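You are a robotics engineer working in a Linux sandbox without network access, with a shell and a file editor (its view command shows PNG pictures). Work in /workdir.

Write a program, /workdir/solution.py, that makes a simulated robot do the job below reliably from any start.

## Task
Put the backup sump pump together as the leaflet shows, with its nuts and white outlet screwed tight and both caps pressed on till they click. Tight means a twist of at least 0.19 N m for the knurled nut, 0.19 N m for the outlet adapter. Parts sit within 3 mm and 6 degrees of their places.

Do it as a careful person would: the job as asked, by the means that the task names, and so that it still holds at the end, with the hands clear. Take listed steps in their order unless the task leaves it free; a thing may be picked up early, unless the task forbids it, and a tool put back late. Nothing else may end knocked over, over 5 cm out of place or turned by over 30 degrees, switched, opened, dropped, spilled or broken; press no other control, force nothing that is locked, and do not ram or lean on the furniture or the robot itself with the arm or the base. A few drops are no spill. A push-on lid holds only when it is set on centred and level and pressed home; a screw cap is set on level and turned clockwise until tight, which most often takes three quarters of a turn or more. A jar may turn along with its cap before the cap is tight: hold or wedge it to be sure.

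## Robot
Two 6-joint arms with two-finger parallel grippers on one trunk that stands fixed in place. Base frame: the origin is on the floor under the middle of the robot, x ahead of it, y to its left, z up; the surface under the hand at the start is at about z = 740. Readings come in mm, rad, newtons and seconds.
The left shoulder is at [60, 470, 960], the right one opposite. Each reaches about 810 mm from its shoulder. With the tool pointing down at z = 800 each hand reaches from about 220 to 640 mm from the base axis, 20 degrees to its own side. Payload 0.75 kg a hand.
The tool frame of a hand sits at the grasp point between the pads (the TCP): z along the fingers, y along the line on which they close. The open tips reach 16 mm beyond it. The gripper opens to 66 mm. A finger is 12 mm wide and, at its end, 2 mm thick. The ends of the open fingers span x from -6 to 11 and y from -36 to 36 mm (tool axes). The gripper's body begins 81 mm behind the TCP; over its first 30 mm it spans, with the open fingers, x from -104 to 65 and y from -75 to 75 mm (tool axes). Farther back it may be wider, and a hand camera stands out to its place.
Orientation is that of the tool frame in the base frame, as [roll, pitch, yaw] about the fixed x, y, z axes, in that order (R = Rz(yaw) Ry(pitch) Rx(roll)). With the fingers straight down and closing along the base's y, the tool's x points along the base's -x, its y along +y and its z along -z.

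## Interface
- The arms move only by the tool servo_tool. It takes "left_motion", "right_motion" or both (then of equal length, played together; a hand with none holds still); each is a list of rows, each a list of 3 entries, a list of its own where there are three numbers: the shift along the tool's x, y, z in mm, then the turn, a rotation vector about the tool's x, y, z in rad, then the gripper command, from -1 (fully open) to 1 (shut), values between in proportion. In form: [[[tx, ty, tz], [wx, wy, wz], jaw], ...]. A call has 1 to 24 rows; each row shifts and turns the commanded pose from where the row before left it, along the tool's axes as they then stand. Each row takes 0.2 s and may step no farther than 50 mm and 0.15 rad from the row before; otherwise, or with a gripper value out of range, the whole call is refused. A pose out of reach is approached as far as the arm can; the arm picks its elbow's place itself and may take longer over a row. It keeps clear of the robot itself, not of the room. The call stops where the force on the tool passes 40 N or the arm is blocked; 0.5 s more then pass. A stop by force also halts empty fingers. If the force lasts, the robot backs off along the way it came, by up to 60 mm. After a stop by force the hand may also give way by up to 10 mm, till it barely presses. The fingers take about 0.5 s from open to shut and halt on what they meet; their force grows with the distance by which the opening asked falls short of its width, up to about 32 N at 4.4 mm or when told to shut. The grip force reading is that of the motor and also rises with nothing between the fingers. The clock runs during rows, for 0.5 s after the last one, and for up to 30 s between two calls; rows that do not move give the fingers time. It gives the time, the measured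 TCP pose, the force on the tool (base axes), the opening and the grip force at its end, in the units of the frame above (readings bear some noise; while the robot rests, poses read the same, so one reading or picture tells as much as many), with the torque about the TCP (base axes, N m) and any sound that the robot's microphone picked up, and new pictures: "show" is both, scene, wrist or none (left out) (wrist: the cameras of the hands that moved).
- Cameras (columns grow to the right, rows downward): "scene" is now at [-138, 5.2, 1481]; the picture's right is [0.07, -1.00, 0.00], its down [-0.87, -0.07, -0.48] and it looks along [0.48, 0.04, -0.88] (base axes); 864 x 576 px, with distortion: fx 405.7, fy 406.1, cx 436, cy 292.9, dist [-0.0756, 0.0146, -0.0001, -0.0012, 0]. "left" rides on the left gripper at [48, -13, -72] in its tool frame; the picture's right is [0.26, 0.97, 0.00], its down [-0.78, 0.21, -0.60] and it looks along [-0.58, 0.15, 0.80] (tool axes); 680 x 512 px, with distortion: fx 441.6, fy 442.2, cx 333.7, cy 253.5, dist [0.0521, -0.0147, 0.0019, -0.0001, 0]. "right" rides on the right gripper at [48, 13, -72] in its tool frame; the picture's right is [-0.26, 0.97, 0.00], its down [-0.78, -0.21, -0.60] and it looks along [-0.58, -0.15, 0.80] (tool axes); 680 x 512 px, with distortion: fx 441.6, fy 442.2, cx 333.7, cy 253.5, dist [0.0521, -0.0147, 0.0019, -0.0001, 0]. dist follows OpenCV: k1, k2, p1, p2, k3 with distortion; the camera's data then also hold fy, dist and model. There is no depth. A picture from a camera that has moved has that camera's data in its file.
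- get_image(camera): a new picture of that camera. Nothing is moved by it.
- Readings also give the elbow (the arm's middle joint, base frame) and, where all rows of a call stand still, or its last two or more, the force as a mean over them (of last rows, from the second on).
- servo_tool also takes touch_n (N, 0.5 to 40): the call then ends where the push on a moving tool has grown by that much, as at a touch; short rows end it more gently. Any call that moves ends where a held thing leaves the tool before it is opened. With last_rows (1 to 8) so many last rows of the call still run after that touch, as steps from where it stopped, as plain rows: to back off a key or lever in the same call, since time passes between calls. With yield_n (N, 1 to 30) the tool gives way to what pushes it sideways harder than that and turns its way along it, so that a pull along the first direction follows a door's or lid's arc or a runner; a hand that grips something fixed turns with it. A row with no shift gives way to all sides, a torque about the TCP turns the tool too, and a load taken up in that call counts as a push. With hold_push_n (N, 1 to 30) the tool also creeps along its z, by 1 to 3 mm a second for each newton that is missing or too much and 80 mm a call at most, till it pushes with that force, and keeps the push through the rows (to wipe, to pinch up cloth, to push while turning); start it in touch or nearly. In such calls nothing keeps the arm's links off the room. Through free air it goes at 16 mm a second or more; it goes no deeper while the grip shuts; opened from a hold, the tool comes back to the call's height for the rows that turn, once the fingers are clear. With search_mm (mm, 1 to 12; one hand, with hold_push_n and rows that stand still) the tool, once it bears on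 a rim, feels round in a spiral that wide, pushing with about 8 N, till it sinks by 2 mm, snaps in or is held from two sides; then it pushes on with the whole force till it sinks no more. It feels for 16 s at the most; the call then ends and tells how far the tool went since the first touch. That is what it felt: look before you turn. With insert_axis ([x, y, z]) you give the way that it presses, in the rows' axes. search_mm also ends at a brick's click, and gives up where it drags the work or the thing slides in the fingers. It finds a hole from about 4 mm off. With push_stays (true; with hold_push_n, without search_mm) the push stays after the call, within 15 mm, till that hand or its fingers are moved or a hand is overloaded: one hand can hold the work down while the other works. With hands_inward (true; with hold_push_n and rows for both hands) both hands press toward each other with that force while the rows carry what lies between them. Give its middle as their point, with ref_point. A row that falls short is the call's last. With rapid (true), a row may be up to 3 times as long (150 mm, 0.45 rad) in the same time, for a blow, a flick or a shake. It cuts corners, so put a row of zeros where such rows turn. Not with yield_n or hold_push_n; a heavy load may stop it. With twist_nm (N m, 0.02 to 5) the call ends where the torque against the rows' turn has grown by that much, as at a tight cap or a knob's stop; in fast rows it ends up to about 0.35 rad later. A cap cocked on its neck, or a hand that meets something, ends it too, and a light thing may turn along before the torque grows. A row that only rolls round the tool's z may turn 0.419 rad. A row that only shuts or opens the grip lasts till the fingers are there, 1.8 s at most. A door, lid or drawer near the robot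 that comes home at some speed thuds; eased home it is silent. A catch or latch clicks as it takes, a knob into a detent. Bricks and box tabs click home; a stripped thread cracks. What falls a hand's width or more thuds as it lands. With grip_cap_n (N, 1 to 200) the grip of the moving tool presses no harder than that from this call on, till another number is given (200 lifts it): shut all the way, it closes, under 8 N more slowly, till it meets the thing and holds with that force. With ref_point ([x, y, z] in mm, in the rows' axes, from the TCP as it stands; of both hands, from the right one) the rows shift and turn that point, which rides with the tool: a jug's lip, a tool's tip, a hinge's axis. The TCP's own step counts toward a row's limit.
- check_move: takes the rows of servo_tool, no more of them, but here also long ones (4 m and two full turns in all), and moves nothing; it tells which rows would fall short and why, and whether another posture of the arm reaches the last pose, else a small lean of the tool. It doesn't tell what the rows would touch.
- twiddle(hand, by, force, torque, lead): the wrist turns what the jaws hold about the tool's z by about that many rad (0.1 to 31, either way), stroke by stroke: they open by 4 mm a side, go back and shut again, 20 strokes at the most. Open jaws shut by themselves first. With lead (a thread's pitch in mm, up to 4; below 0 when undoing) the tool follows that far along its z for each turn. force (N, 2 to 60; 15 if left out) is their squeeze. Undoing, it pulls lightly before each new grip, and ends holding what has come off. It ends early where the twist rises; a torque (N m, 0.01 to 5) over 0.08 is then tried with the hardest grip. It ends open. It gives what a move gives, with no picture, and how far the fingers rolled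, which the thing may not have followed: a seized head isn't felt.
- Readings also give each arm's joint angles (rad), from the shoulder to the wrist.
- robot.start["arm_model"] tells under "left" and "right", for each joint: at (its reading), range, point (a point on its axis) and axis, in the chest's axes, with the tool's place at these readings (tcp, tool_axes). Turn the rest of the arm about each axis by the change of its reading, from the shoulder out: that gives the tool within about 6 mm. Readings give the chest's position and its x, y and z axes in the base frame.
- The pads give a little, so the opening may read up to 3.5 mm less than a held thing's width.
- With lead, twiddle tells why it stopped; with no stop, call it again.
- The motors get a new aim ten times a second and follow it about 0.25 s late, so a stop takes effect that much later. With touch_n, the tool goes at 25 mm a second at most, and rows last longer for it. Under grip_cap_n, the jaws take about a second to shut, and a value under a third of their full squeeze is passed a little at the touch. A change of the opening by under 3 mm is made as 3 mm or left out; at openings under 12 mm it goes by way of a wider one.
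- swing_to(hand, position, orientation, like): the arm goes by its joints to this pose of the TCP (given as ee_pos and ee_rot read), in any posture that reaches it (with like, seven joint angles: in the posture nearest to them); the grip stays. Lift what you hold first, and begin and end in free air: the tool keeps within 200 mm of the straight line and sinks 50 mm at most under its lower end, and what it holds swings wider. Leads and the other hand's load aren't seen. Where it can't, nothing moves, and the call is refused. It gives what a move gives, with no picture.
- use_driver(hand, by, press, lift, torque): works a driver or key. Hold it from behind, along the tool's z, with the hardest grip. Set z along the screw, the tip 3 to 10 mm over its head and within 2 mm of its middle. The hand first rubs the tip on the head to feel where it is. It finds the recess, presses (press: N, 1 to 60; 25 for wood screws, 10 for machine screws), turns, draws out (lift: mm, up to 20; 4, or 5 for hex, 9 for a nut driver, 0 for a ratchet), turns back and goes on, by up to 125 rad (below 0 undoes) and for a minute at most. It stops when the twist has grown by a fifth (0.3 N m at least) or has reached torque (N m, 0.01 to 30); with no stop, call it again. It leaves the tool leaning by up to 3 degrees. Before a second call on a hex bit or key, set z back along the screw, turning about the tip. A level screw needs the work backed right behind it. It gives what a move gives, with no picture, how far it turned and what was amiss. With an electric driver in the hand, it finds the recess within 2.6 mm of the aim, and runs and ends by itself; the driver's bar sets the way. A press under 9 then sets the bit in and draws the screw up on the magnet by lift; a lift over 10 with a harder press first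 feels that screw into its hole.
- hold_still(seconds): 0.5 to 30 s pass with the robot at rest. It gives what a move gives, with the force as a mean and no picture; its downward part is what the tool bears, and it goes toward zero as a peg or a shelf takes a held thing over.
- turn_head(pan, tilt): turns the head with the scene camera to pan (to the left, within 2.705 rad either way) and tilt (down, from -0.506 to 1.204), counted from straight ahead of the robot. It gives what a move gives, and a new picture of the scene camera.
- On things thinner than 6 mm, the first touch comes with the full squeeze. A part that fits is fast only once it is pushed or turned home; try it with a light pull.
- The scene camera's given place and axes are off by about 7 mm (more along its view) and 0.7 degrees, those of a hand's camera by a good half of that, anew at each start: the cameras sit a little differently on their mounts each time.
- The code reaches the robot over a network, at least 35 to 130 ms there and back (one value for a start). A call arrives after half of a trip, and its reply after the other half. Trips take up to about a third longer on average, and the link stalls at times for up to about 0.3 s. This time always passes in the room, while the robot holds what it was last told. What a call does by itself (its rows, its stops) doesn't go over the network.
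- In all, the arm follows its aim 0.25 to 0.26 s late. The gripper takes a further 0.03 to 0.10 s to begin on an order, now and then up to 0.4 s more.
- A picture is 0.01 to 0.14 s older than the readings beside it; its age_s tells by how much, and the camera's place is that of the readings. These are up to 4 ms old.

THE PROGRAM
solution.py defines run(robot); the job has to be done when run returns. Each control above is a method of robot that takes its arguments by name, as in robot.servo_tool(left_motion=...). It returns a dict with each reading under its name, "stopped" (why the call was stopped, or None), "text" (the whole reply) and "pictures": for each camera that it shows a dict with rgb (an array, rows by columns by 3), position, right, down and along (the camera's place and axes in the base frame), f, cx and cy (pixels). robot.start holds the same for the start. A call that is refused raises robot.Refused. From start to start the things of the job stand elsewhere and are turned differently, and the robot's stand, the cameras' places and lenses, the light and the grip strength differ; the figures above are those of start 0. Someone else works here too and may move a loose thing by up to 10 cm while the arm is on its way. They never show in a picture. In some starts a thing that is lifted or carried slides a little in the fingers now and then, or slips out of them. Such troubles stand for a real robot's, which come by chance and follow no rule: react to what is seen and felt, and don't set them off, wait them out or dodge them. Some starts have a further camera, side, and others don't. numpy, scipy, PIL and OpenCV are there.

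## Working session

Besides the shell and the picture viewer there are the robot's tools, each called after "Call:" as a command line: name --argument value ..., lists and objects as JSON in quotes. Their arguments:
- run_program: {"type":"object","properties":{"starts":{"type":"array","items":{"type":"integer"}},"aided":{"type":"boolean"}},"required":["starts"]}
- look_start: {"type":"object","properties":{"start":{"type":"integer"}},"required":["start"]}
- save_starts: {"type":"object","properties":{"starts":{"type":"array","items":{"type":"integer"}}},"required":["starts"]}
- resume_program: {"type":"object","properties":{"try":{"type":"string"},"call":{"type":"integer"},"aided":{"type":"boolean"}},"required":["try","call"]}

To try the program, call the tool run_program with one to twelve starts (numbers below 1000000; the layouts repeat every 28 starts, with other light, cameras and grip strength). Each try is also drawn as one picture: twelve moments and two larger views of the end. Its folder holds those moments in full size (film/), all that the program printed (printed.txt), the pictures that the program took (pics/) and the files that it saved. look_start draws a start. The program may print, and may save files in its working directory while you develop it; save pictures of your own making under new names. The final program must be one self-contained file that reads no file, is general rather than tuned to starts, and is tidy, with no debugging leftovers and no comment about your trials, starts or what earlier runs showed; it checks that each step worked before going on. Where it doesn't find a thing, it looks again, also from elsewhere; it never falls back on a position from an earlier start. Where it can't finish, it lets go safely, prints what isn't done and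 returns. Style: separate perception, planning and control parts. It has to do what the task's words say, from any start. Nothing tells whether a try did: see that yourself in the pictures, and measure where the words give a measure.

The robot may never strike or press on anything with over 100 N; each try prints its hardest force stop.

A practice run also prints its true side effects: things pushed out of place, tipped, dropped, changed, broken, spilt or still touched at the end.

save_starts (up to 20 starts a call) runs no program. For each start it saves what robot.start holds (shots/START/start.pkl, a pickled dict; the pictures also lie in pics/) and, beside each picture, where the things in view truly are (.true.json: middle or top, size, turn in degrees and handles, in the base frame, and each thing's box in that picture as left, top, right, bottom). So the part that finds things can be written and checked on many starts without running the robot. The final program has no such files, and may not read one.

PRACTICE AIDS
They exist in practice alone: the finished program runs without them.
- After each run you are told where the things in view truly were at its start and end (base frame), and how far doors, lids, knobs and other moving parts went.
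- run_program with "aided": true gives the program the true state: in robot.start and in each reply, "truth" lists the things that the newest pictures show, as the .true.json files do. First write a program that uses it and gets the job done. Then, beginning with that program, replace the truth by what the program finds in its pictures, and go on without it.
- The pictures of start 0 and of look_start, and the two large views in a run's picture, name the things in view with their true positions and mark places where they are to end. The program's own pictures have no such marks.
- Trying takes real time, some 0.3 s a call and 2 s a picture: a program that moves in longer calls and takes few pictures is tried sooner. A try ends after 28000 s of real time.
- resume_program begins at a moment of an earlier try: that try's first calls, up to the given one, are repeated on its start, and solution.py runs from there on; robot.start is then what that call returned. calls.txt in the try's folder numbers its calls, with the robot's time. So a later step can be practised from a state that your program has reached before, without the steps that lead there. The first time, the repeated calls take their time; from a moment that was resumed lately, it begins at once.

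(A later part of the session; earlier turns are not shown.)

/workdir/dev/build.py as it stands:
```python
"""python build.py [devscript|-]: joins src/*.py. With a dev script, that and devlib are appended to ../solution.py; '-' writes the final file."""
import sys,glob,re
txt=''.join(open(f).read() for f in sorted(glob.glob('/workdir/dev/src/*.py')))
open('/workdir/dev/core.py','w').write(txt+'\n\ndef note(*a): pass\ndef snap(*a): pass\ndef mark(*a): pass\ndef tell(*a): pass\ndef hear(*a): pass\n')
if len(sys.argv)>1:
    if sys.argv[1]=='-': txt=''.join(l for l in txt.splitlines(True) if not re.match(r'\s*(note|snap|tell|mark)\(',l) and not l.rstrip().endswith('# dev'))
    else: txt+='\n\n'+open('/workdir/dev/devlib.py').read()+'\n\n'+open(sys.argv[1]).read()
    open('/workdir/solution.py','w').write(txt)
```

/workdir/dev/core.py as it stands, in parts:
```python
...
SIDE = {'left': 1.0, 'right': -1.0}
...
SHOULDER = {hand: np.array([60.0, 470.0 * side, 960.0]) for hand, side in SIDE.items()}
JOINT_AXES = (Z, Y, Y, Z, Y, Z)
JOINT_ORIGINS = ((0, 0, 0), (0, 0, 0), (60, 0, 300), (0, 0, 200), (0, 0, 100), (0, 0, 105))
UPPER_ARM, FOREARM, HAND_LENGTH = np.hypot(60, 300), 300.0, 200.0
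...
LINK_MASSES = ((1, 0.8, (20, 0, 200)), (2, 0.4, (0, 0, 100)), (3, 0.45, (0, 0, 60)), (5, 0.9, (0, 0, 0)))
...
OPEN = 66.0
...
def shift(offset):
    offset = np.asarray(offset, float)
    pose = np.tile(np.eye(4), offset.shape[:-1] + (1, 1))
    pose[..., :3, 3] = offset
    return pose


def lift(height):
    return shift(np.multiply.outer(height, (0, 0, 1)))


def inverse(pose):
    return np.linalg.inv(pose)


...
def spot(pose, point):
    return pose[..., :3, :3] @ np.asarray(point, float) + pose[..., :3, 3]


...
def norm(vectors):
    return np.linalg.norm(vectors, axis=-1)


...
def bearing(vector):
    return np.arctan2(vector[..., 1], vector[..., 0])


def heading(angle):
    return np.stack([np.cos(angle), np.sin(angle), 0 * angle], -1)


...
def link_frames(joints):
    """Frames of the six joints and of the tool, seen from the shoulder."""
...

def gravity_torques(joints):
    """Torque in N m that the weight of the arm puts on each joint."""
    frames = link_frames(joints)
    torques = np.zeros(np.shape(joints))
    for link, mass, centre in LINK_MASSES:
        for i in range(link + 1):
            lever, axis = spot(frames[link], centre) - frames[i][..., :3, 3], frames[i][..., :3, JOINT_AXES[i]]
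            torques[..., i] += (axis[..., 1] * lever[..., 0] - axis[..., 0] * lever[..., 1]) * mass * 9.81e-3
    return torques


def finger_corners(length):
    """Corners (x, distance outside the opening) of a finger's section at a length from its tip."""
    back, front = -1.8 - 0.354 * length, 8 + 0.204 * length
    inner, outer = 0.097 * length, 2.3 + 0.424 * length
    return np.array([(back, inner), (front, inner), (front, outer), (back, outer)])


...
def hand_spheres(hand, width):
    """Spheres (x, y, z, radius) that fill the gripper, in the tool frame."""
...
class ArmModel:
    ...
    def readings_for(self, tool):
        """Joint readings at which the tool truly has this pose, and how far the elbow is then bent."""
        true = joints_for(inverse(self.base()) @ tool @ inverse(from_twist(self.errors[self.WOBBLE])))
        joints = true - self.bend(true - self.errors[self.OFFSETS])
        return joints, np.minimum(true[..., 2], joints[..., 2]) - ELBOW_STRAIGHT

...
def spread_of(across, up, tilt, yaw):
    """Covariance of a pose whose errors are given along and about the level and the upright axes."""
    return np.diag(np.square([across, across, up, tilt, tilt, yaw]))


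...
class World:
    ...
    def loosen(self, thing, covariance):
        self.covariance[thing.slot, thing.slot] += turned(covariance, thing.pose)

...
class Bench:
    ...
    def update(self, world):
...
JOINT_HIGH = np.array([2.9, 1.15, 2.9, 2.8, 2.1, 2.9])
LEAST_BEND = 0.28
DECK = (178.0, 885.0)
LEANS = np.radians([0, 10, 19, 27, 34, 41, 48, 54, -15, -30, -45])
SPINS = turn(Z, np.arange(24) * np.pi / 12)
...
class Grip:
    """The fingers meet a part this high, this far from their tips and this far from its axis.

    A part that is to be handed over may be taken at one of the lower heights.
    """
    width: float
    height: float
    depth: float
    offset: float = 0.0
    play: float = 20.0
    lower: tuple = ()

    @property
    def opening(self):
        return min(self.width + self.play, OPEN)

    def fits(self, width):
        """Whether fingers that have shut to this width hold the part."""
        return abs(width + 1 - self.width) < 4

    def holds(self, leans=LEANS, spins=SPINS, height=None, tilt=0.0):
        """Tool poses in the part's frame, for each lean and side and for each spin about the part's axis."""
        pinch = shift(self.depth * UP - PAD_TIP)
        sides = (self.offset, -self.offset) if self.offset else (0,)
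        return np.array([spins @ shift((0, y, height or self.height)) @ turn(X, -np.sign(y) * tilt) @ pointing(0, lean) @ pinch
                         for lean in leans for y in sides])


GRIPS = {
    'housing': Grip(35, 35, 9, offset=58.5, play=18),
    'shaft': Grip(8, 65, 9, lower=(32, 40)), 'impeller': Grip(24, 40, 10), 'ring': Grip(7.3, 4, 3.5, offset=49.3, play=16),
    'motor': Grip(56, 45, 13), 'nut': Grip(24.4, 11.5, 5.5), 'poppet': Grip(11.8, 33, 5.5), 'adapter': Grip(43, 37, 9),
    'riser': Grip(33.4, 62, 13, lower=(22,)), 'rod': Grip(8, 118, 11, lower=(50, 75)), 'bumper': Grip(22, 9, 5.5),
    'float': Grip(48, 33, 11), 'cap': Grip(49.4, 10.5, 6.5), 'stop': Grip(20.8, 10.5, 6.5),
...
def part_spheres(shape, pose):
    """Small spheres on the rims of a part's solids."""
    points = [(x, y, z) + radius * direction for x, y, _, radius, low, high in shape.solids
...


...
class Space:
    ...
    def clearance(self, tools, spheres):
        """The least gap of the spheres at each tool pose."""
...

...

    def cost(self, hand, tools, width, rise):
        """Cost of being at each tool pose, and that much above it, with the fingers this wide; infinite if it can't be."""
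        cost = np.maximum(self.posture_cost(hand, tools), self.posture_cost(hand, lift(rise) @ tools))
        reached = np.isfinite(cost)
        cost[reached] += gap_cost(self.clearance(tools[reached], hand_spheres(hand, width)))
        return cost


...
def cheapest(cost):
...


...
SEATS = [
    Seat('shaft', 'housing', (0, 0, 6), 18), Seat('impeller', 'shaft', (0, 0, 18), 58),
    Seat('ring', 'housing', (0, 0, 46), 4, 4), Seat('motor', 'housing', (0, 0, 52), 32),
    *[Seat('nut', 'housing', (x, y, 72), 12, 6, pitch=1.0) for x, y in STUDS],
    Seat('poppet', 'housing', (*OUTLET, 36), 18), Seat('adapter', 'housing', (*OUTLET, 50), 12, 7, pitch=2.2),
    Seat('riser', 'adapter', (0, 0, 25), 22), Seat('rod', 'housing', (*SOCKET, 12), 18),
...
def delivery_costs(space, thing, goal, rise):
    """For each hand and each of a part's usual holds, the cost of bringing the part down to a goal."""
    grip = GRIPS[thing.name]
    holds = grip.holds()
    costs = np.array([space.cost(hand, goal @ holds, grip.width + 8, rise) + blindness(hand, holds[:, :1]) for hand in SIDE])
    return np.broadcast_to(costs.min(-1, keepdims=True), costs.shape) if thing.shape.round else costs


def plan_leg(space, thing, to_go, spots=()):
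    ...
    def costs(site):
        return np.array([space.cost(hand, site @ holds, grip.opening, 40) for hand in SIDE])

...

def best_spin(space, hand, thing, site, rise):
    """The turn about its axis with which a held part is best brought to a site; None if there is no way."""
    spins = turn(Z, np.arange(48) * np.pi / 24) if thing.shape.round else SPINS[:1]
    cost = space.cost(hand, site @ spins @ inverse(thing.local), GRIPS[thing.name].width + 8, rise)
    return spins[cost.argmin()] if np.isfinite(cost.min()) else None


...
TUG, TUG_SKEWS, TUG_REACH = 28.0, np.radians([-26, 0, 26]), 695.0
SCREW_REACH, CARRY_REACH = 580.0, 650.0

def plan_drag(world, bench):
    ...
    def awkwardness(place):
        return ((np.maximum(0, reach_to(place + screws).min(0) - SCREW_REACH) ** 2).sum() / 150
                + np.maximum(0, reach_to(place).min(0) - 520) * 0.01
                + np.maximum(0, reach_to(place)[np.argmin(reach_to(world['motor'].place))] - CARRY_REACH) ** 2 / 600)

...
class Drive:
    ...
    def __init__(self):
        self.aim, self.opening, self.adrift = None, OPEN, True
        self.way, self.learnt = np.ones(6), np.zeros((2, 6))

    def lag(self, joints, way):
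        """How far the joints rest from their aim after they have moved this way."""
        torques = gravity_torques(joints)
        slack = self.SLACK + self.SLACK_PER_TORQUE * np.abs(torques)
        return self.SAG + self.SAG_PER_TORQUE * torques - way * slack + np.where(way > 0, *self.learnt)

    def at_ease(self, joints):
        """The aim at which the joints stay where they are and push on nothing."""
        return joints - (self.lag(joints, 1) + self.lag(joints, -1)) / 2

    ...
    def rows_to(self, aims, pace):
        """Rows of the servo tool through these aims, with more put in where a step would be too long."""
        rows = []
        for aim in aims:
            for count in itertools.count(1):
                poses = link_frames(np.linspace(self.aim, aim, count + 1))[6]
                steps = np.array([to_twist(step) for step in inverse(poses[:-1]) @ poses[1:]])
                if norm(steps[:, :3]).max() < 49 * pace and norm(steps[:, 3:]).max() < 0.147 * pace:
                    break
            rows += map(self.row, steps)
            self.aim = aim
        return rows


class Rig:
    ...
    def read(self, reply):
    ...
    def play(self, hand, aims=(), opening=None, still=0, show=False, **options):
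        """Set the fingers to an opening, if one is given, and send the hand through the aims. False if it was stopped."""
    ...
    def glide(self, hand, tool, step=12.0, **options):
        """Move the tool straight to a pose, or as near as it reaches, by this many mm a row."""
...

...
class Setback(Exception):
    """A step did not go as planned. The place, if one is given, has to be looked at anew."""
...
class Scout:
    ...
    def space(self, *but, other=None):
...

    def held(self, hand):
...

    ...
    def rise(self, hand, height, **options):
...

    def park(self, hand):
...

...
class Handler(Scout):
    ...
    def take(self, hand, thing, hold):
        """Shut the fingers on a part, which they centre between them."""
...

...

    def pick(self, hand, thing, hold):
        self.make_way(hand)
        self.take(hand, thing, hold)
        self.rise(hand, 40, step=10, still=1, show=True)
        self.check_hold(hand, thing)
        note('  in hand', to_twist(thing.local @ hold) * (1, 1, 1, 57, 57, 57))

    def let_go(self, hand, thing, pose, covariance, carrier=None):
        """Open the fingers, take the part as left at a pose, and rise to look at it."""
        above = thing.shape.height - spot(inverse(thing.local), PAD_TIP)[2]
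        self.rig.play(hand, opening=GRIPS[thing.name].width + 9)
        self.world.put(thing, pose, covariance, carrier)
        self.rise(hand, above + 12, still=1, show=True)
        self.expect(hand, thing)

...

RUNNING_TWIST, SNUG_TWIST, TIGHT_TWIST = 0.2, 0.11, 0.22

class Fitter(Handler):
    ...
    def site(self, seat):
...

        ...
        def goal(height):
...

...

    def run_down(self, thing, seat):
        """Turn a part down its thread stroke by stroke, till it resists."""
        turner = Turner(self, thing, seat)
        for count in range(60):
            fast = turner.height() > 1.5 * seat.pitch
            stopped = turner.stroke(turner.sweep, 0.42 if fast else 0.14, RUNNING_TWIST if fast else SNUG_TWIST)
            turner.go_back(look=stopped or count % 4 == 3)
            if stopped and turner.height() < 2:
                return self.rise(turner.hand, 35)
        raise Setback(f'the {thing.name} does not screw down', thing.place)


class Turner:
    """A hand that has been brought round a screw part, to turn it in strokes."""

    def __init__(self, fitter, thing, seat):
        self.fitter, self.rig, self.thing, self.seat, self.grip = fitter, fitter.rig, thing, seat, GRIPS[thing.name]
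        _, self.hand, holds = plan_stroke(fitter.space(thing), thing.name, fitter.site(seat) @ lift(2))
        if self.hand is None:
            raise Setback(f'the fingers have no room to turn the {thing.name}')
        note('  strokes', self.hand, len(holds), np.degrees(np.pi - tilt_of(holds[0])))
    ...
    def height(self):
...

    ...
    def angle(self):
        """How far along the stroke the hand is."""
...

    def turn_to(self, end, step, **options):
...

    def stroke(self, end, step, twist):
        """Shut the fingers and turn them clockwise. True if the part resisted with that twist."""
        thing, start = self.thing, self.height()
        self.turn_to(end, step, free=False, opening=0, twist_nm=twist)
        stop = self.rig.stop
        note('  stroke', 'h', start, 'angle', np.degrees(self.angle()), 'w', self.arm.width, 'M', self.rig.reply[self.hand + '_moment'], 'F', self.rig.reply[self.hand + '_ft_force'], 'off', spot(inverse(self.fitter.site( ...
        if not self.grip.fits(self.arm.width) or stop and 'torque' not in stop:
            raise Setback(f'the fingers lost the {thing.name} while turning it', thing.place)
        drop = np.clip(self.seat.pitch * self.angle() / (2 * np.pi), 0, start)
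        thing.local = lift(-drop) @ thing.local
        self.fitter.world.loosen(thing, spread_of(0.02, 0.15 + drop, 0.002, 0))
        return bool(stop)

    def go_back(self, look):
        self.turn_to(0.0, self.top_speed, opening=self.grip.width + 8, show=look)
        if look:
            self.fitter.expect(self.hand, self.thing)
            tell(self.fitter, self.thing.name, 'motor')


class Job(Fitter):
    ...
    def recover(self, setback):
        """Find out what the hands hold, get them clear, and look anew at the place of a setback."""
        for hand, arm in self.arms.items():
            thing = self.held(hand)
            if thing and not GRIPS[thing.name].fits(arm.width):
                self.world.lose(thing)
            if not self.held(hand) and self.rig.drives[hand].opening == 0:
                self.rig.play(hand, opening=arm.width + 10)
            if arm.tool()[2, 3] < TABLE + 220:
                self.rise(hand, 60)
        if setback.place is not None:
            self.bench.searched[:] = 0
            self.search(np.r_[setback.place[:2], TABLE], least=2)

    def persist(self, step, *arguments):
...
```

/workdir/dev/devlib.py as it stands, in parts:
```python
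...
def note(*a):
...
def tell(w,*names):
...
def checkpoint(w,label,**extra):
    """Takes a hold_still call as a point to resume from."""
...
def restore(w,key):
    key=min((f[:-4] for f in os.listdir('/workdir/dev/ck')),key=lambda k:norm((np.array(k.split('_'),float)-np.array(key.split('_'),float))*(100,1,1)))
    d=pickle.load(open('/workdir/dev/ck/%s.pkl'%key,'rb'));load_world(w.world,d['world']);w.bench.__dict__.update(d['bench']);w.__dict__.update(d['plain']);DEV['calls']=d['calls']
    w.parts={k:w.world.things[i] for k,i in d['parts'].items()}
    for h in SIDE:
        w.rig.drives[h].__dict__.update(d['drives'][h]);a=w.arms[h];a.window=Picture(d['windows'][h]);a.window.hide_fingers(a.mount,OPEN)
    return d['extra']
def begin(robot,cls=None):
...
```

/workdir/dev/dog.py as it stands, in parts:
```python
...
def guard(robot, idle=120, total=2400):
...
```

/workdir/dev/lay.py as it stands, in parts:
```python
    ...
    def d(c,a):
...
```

View /workdir/view/a.png

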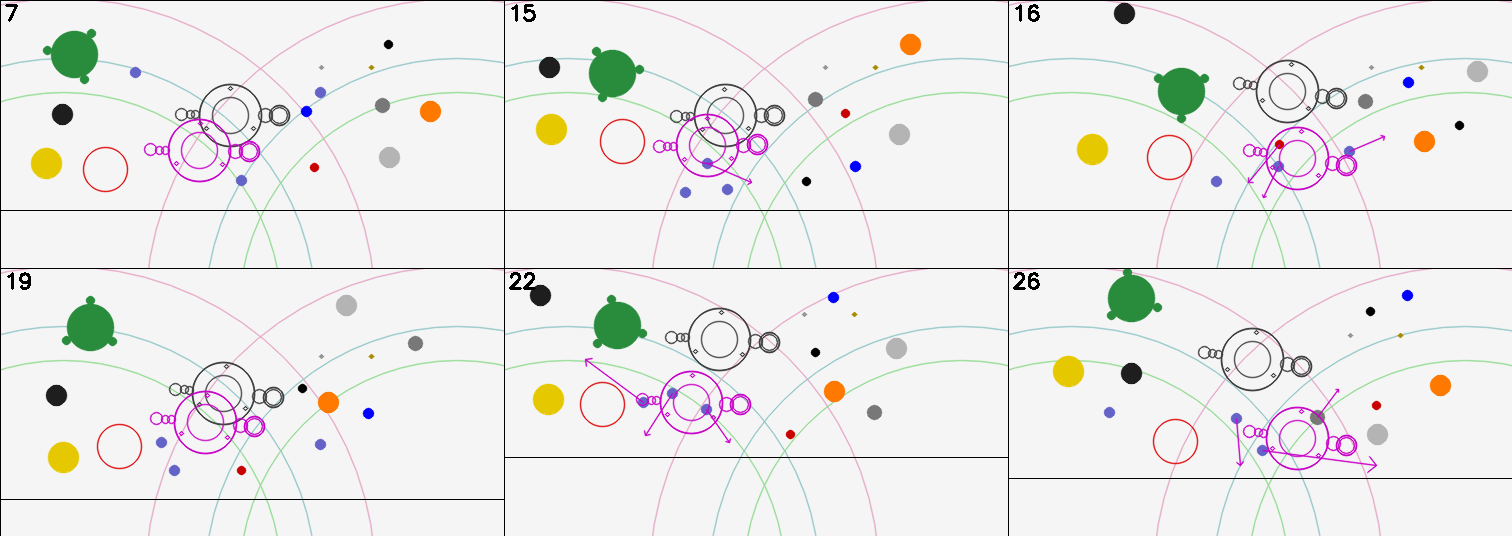

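```bash
cd /workdir/dev; cat > ed.py <<'EOF'
def sub(f,a,b,n=1):
    f='/workdir/dev/src/'+f if not f.startswith('/') else f
    import glob; f=glob.glob(f+'*')[0]
    s=open(f).read(); assert s.count(a)==n,(f,a,s.count(a)); open(f,'w').write(s.replace(a,b))
def span(f,a,b,new):
    import glob; f=glob.glob('/workdir/dev/src/'+f+'*')[0]
    s=open(f).read(); i=s.index(a); j=s.index(b,i) if b else len(s); open(f,'w').write(s[:i]+new+s[j:])
EOF
python - <<'EOF'
from ed import *
span('10','def gravity_torques','def finger_corners','''def gravity_torques(joints, masses=LINK_MASSES):
    """Torque in N m that masses (link, kg, centre), by default the arm's own, put on each joint."""
    frames = link_frames(joints)
    torques = np.zeros(np.shape(joints))
    for link, mass, centre in masses:
        for i in range(link + 1):
            lever, axis = spot(frames[link], centre) - frames[i][..., :3, 3], frames[i][..., :3, JOINT_AXES[i]]
            torques[..., i] += (axis[..., 1] * lever[..., 0] - axis[..., 0] * lever[..., 1]) * mass * 9.81e-3
    return torques


def load_torques(joints, mass):
    return gravity_torques(joints, [(5, mass, (0, 0, HAND_LENGTH - JOINT_ORIGINS[5][2]))])


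def shoulder_torque(joints, mass):
    return (gravity_torques(joints) + load_torques(joints, mass))[..., 1]


''')
sub('50',"    lower: tuple = ()\n","    lower: tuple = ()\n    mass: float = 0.0\n")
sub('50',"Grip(56, 45, 13)","Grip(56, 45, 13, mass=0.72)")
sub('50',"LEAST_BEND = 0.28\n","LEAST_BEND = 0.28\nEASY_TORQUE, LIFTING_TORQUE = 11.5, 12.7\n")
sub('50',"def cost(self, hand, tools, width, rise):","def cost(self, hand, tools, width, rise, mass=0.0):")
sub('50',"""        reached = np.isfinite(cost)
""","""        if mass:
            cost += 2.5 * np.maximum(0, shoulder_torque(self.world.arms[hand].readings_for(tools)[0], mass) - EASY_TORQUE)
        reached = np.isfinite(cost)
""")
sub('50',"goal @ holds, grip.width + 8, rise)","goal @ holds, grip.width + 8, rise, grip.mass)")
sub('50',"site @ holds, grip.opening, 40) for hand in SIDE])","site @ holds, grip.opening, 40, grip.mass) for hand in SIDE])")
sub('50',"def best_spin(",'''def plan_slide(space, arm, thing):
    """The shift along the bench top that brings a heavy part to where the arm that holds it can lift it."""
    grip, tool = GRIPS[thing.name], arm.tool()
    spheres = np.vstack([hand_spheres(arm.hand, grip.width), part_spheres(thing.shape, thing.local)])
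    directions = heading(bearing(SHOULDER[arm.hand] - thing.place) + np.radians(np.arange(-45, 46, 15)))
    offsets = directions[:, None] * np.arange(0, 200, 10.0)[:, None]
    tools = shift(offsets) @ tool
    gaps = space.clearance(lift(12) @ tools, spheres)
    free = np.minimum.accumulate(gaps, 1) > min(gaps[0, 0] - 1, 6)
    cost = np.maximum(shoulder_torque(arm.readings_for(tools)[0], grip.mass), LIFTING_TORQUE) + 0.002 * norm(offsets)
    return offsets[cheapest(np.where(free, cost, np.inf))]


def best_spin(''')
sub('50',"SCREW_REACH, CARRY_REACH = 580.0, 650.0","SCREW_REACH, CARRY_REACH = 580.0, 555.0")
sub('50',"CARRY_REACH) ** 2 / 600)","CARRY_REACH) ** 2 / 200)")
sub('60',"self.aim, self.opening, self.adrift = None, OPEN, True","self.aim, self.adrift, self.opening, self.load = None, True, OPEN, 0.0")
span('60',"        torques = gravity_torques(joints)\n","    def at_ease","""        torques, burden = gravity_torques(joints), load_torques(joints, self.load)
        slack = self.SLACK + self.SLACK_PER_TORQUE * np.abs(torques + burden)
        return self.SAG + self.SAG_PER_TORQUE * torques + burden / self.STIFFNESS - way * slack + np.where(way > 0, *self.learnt)

""")
sub('60',"< 49 * pace and","< (10 if self.load else 49 * pace) and")
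sub('70',"""        self.take(hand, thing, hold)
        self.rise(hand, 40, step=10, still=1, show=True)
""","""        self.take(hand, thing, hold)
        if GRIPS[thing.name].mass:
            self.take_weight(hand, thing)
        self.rise(hand, 40, step=10, still=1, show=True)
""")
sub('70',"    def pick(self",'''    def take_weight(self, hand, thing):
        """Let the arm bear a heavy part, after sliding it nearer if the shoulder could not lift it from where it stands."""
        arm, drive, mass = self.arms[hand], self.rig.drives[hand], GRIPS[thing.name].mass
        offset = plan_slide(self.space(), arm, thing)
        goal, drive.load = shift(offset) @ arm.tool(), mass / 2
        for _ in range(4):
            note('  slide', offset, 'torque', shoulder_torque(arm.joints, mass), 'left', goal[:3, 3] - arm.tool()[:3, 3])
            if norm((goal - arm.tool())[:2, 3]) < 12:
                break
            self.rig.glide(hand, goal, 6, free=False, still=1)
        drive.load = mass

    def pick(self''')
sub('70',"""        self.rig.play(hand, opening=GRIPS[thing.name].width + 9)
""","""        self.rig.play(hand, opening=GRIPS[thing.name].width + 9)
        self.rig.drives[hand].load = 0.0
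""")
sub('80',"RUNNING_TWIST, SNUG_TWIST, TIGHT_TWIST = 0.2, 0.11, 0.22","SNUG_TWIST, TIGHT_TWIST = 0.15, 0.22\nSHORT_TURN = 0.42")
span('80',"    def run_down","class Turner",'''    def run_down(self, thing, seat):
        """Turn a part down its thread stroke by stroke, in short turns near the end, till it resists."""
        turner = Turner(self, thing, seat)
        for count in range(60):
            near = turner.height() < 1.9
            twist = turner.stroke(turner.sweep, SHORT_TURN if near else turner.sweep, SNUG_TWIST)
            turner.go_back(look=twist > SNUG_TWIST or count % 4 == 3)
            if near and twist > SNUG_TWIST:
                return self.rise(turner.hand, 35)
        raise Setback(f'the {thing.name} does not screw down', thing.place)


''')
span('80',"    def stroke(self","    def go_back",'''    def twist(self):
        """The twist in N m with which the part resists."""
        return self.rig.reply[self.hand + '_moment'] @ link_frames(self.arm.joints)[6][:3, :3] @ self.hold[2, :3]

    def stroke(self, length, piece, limit):
        """Shut the fingers and turn them clockwise piece by piece, till the twist passes a limit. Returns the last twist."""
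        thing, start = self.thing, self.height()
        for count, end in enumerate(np.linspace(0, length, int(np.ceil(length / piece)) + 1)[1:]):
            done = self.turn_to(end, 0.14 if piece <= SHORT_TURN else self.top_speed, free=False, opening=None if count else 0)
            note('  stroke', 'h', start, 'angle', np.degrees(self.angle()), 'w', self.arm.width, 'twist', self.twist(), 'lag %.2f' % (10.4 * (self.rig.drives[self.hand].aim - self.arm.joints)[5]), 'F', self.rig.reply[self.hand + '_ft_force'], 'off', spot(inverse(self.fitter.site(self.seat)) @ self.arm.tool(), (1.5, 0, 16 - self.grip.depth)))
            if not done or not self.grip.fits(self.arm.width):
                raise Setback(f'the fingers lost the {thing.name} while turning it')
            if self.twist() > limit:
                break
        drop = np.clip(self.seat.pitch * self.angle() / (2 * np.pi), 0, start)
        thing.local = lift(-drop) @ thing.local
        self.fitter.world.loosen(thing, spread_of(0.02, 0.05 + drop / 2, 0.002, 0))
        return self.twist()

''')
sub('80',"""            if not self.held(hand) and self.rig""","""            if not self.held(hand):
                self.rig.drives[hand].load = 0.0
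            if not self.held(hand) and self.rig""")
sub('/workdir/dev/devlib.py',"w.rig.drives[h].__dict__.update(d['drives'][h])","w.rig.drives[h].__dict__.update(d['drives'][h])")
EOF
cat > y3.py <<'EOF'
def run(robot):
    robot=guard(robot,total=3300)
    w,extra=begin(robot)
    k0=extra.get('k',0)
    for k in range(k0,7 if k0>3 else 4):
        w.persist(w.fit,k);checkpoint(w,SEATS[k].name,k=k+1)
    for rnd in range(2*(k0>3)):
      for k in (4,5,6):
        t=Turner(w,w.parts[k],SEATS[k]);h=t.hand;rig=w.rig;note('== nut',k);tell(w,'nut','motor')
        for rep in range(3):
            t.stroke(SHORT_TURN,SHORT_TURN if rep<2 else 0.5,1);t.go_back(True)
        w.rise(h,35)
      checkpoint(w,'round',k=7)
    for h in SIDE: w.park(h)
    note('== end')
EOF
python build.py y3.py; python -c "import core"
```

```text
(no output)
```

Call:
resume_program --try "032_start3" --call 123 --aided true

```text
start 3: the program ran to its end; ended at 960 s after 293 calls; force stops 0; side effects: none; picture: runs/037_start3/film.png
truly, at the start (base frame, mm): pump housing middle [414.0, 80.0, 782.0], turned -94.0 degrees; impeller shaft middle [540.0, -95.0, 782.0], turned -90.0 degrees; impeller middle [380.0, 580.0, 766.0], turned 141.0 degrees; seal ring middle [328.0, 386.0, 755.0], turned -86.0 degrees; pump motor middle [487.0, 347.0, 776.0], turned 168.0 degrees; check poppet middle [587.0, -158.0, 759.0], turned -55.0 degrees; riser pipe middle [303.0, -105.0, 780.0], turned 96.0 degrees; float rod middle [540.0, -215.0, 811.0], turned -90.0 degrees; float bumper middle [344.0, -283.0, 747.0], turned 70.0 degrees; float middle [643.0, -269.0, 765.0], turned 157.0 degrees; knurled nut middle [291.0, 170.0, 748.0], turned -72.0 degrees; knurled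 nut middle [449.0, -136.0, 748.0], turned -175.0 degrees; knurled nut middle [532.0, 209.0, 748.0], turned -113.0 degrees; terminal cap middle [603.0, 490.0, 750.0], turned -108.0 degrees; outlet adapter middle [347.0, -176.0, 763.0], turned -57.0 degrees; float stop middle [238.0, 66.0, 749.0], turned 77.0 degrees
truly, at the end (base frame, mm): pump housing middle [414.0, 81.0, 782.0], turned -94.0 degrees; seal ring middle [415.0, 87.0, 789.0], turned -80.0 degrees; pump motor middle [424.0, 87.0, 828.0], turned -94.0 degrees; check poppet middle [587.0, -158.0, 759.0], turned -55.0 degrees; riser pipe middle [303.0, -105.0, 780.0], turned 96.0 degrees; float rod middle [540.0, -215.0, 811.0], turned -90.0 degrees; float bumper middle [344.0, -283.0, 747.0], turned 70.0 degrees; float middle [643.0, -269.0, 765.0], turned 157.0 degrees; knurled nut middle [385.0, 144.0, 820.0], turned -74.0 degrees; knurled nut middle [379.0, 34.0, 820.0], turned 147.0 degrees; knurled nut middle [478.0, 83.0, 820.0], turned -106.0 degrees; terminal cap middle [603.0, 490.0, 750.0], turned -108.0 degrees; outlet adapter middle [347.0, -176.0, 763.0], turned -57.0 degrees; float stop middle [238.0, 66.0, 749.0], turned 77.0 degrees; utility light switch middle [500.0, -546.0, 1204.0], turned to 50.0 degrees (shut 0.0, open 50.0)
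truly, parts that move: utility light switch turns from 0 (shut) to 50 (open) degrees: 50 at the start, 50 to 50 on the way, 50 at the end
```

Call:
resume_program --try "032_start0" --call 102 --aided true

```text
start 0: the program ran to its end; ended at 334 s after 25 calls; force stops 0; side effects: none; picture: runs/038_start0/film.png
truly, at the start (base frame, mm): pump housing middle [444.0, -18.0, 782.0], turned 102.0 degrees; impeller shaft middle [590.0, -195.0, 782.0], turned -90.0 degrees; impeller middle [405.0, 451.0, 766.0], turned 157.0 degrees; seal ring middle [402.0, 302.0, 752.0], turned -90.0 degrees; pump motor middle [553.0, 235.0, 776.0], turned 73.0 degrees; check poppet middle [539.0, -438.0, 759.0], turned -144.0 degrees; riser pipe middle [481.0, -465.0, 780.0], turned 126.0 degrees; float rod middle [590.0, -315.0, 811.0], turned -90.0 degrees; float bumper middle [288.0, -32.0, 747.0], turned -90.0 degrees; float middle [422.0, -264.0, 765.0], turned 106.0 degrees; knurled nut middle [431.0, -199.0, 748.0], turned -77.0 degrees; knurled nut middle [603.0, -29.0, 748.0], turned -138.0 degrees; knurled nut middle [379.0, 194.0, 748.0], turned 156.0 degrees; terminal cap middle [667.0, 483.0, 750.0], turned -83.0 degrees; outlet adapter middle [510.0, -361.0, 763.0], turned 91.0 degrees; float stop middle [441.0, -356.0, 749.0], turned 31.0 degrees
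truly, at the end (base frame, mm): pump housing middle [421.0, 6.0, 782.0], turned 98.0 degrees; seal ring middle [423.0, 0.0, 789.0], turned 177.0 degrees; pump motor middle [413.0, -1.0, 828.0], turned 98.0 degrees; check poppet middle [539.0, -438.0, 759.0], turned -144.0 degrees; riser pipe middle [481.0, -465.0, 780.0], turned 126.0 degrees; float rod middle [590.0, -315.0, 811.0], turned -90.0 degrees; float bumper middle [288.0, -32.0, 747.0], turned -90.0 degrees; float middle [422.0, -264.0, 765.0], turned 106.0 degrees; knurled nut middle [431.0, -199.0, 748.0], turned -77.0 degrees; knurled nut middle [603.0, -29.0, 748.0], turned -138.0 degrees; knurled nut middle [379.0, 194.0, 748.0], turned 156.0 degrees; terminal cap middle [667.0, 483.0, 750.0], turned -83.0 degrees; outlet adapter middle [510.0, -361.0, 763.0], turned 91.0 degrees; float stop middle [441.0, -356.0, 749.0], turned 31.0 degrees
```

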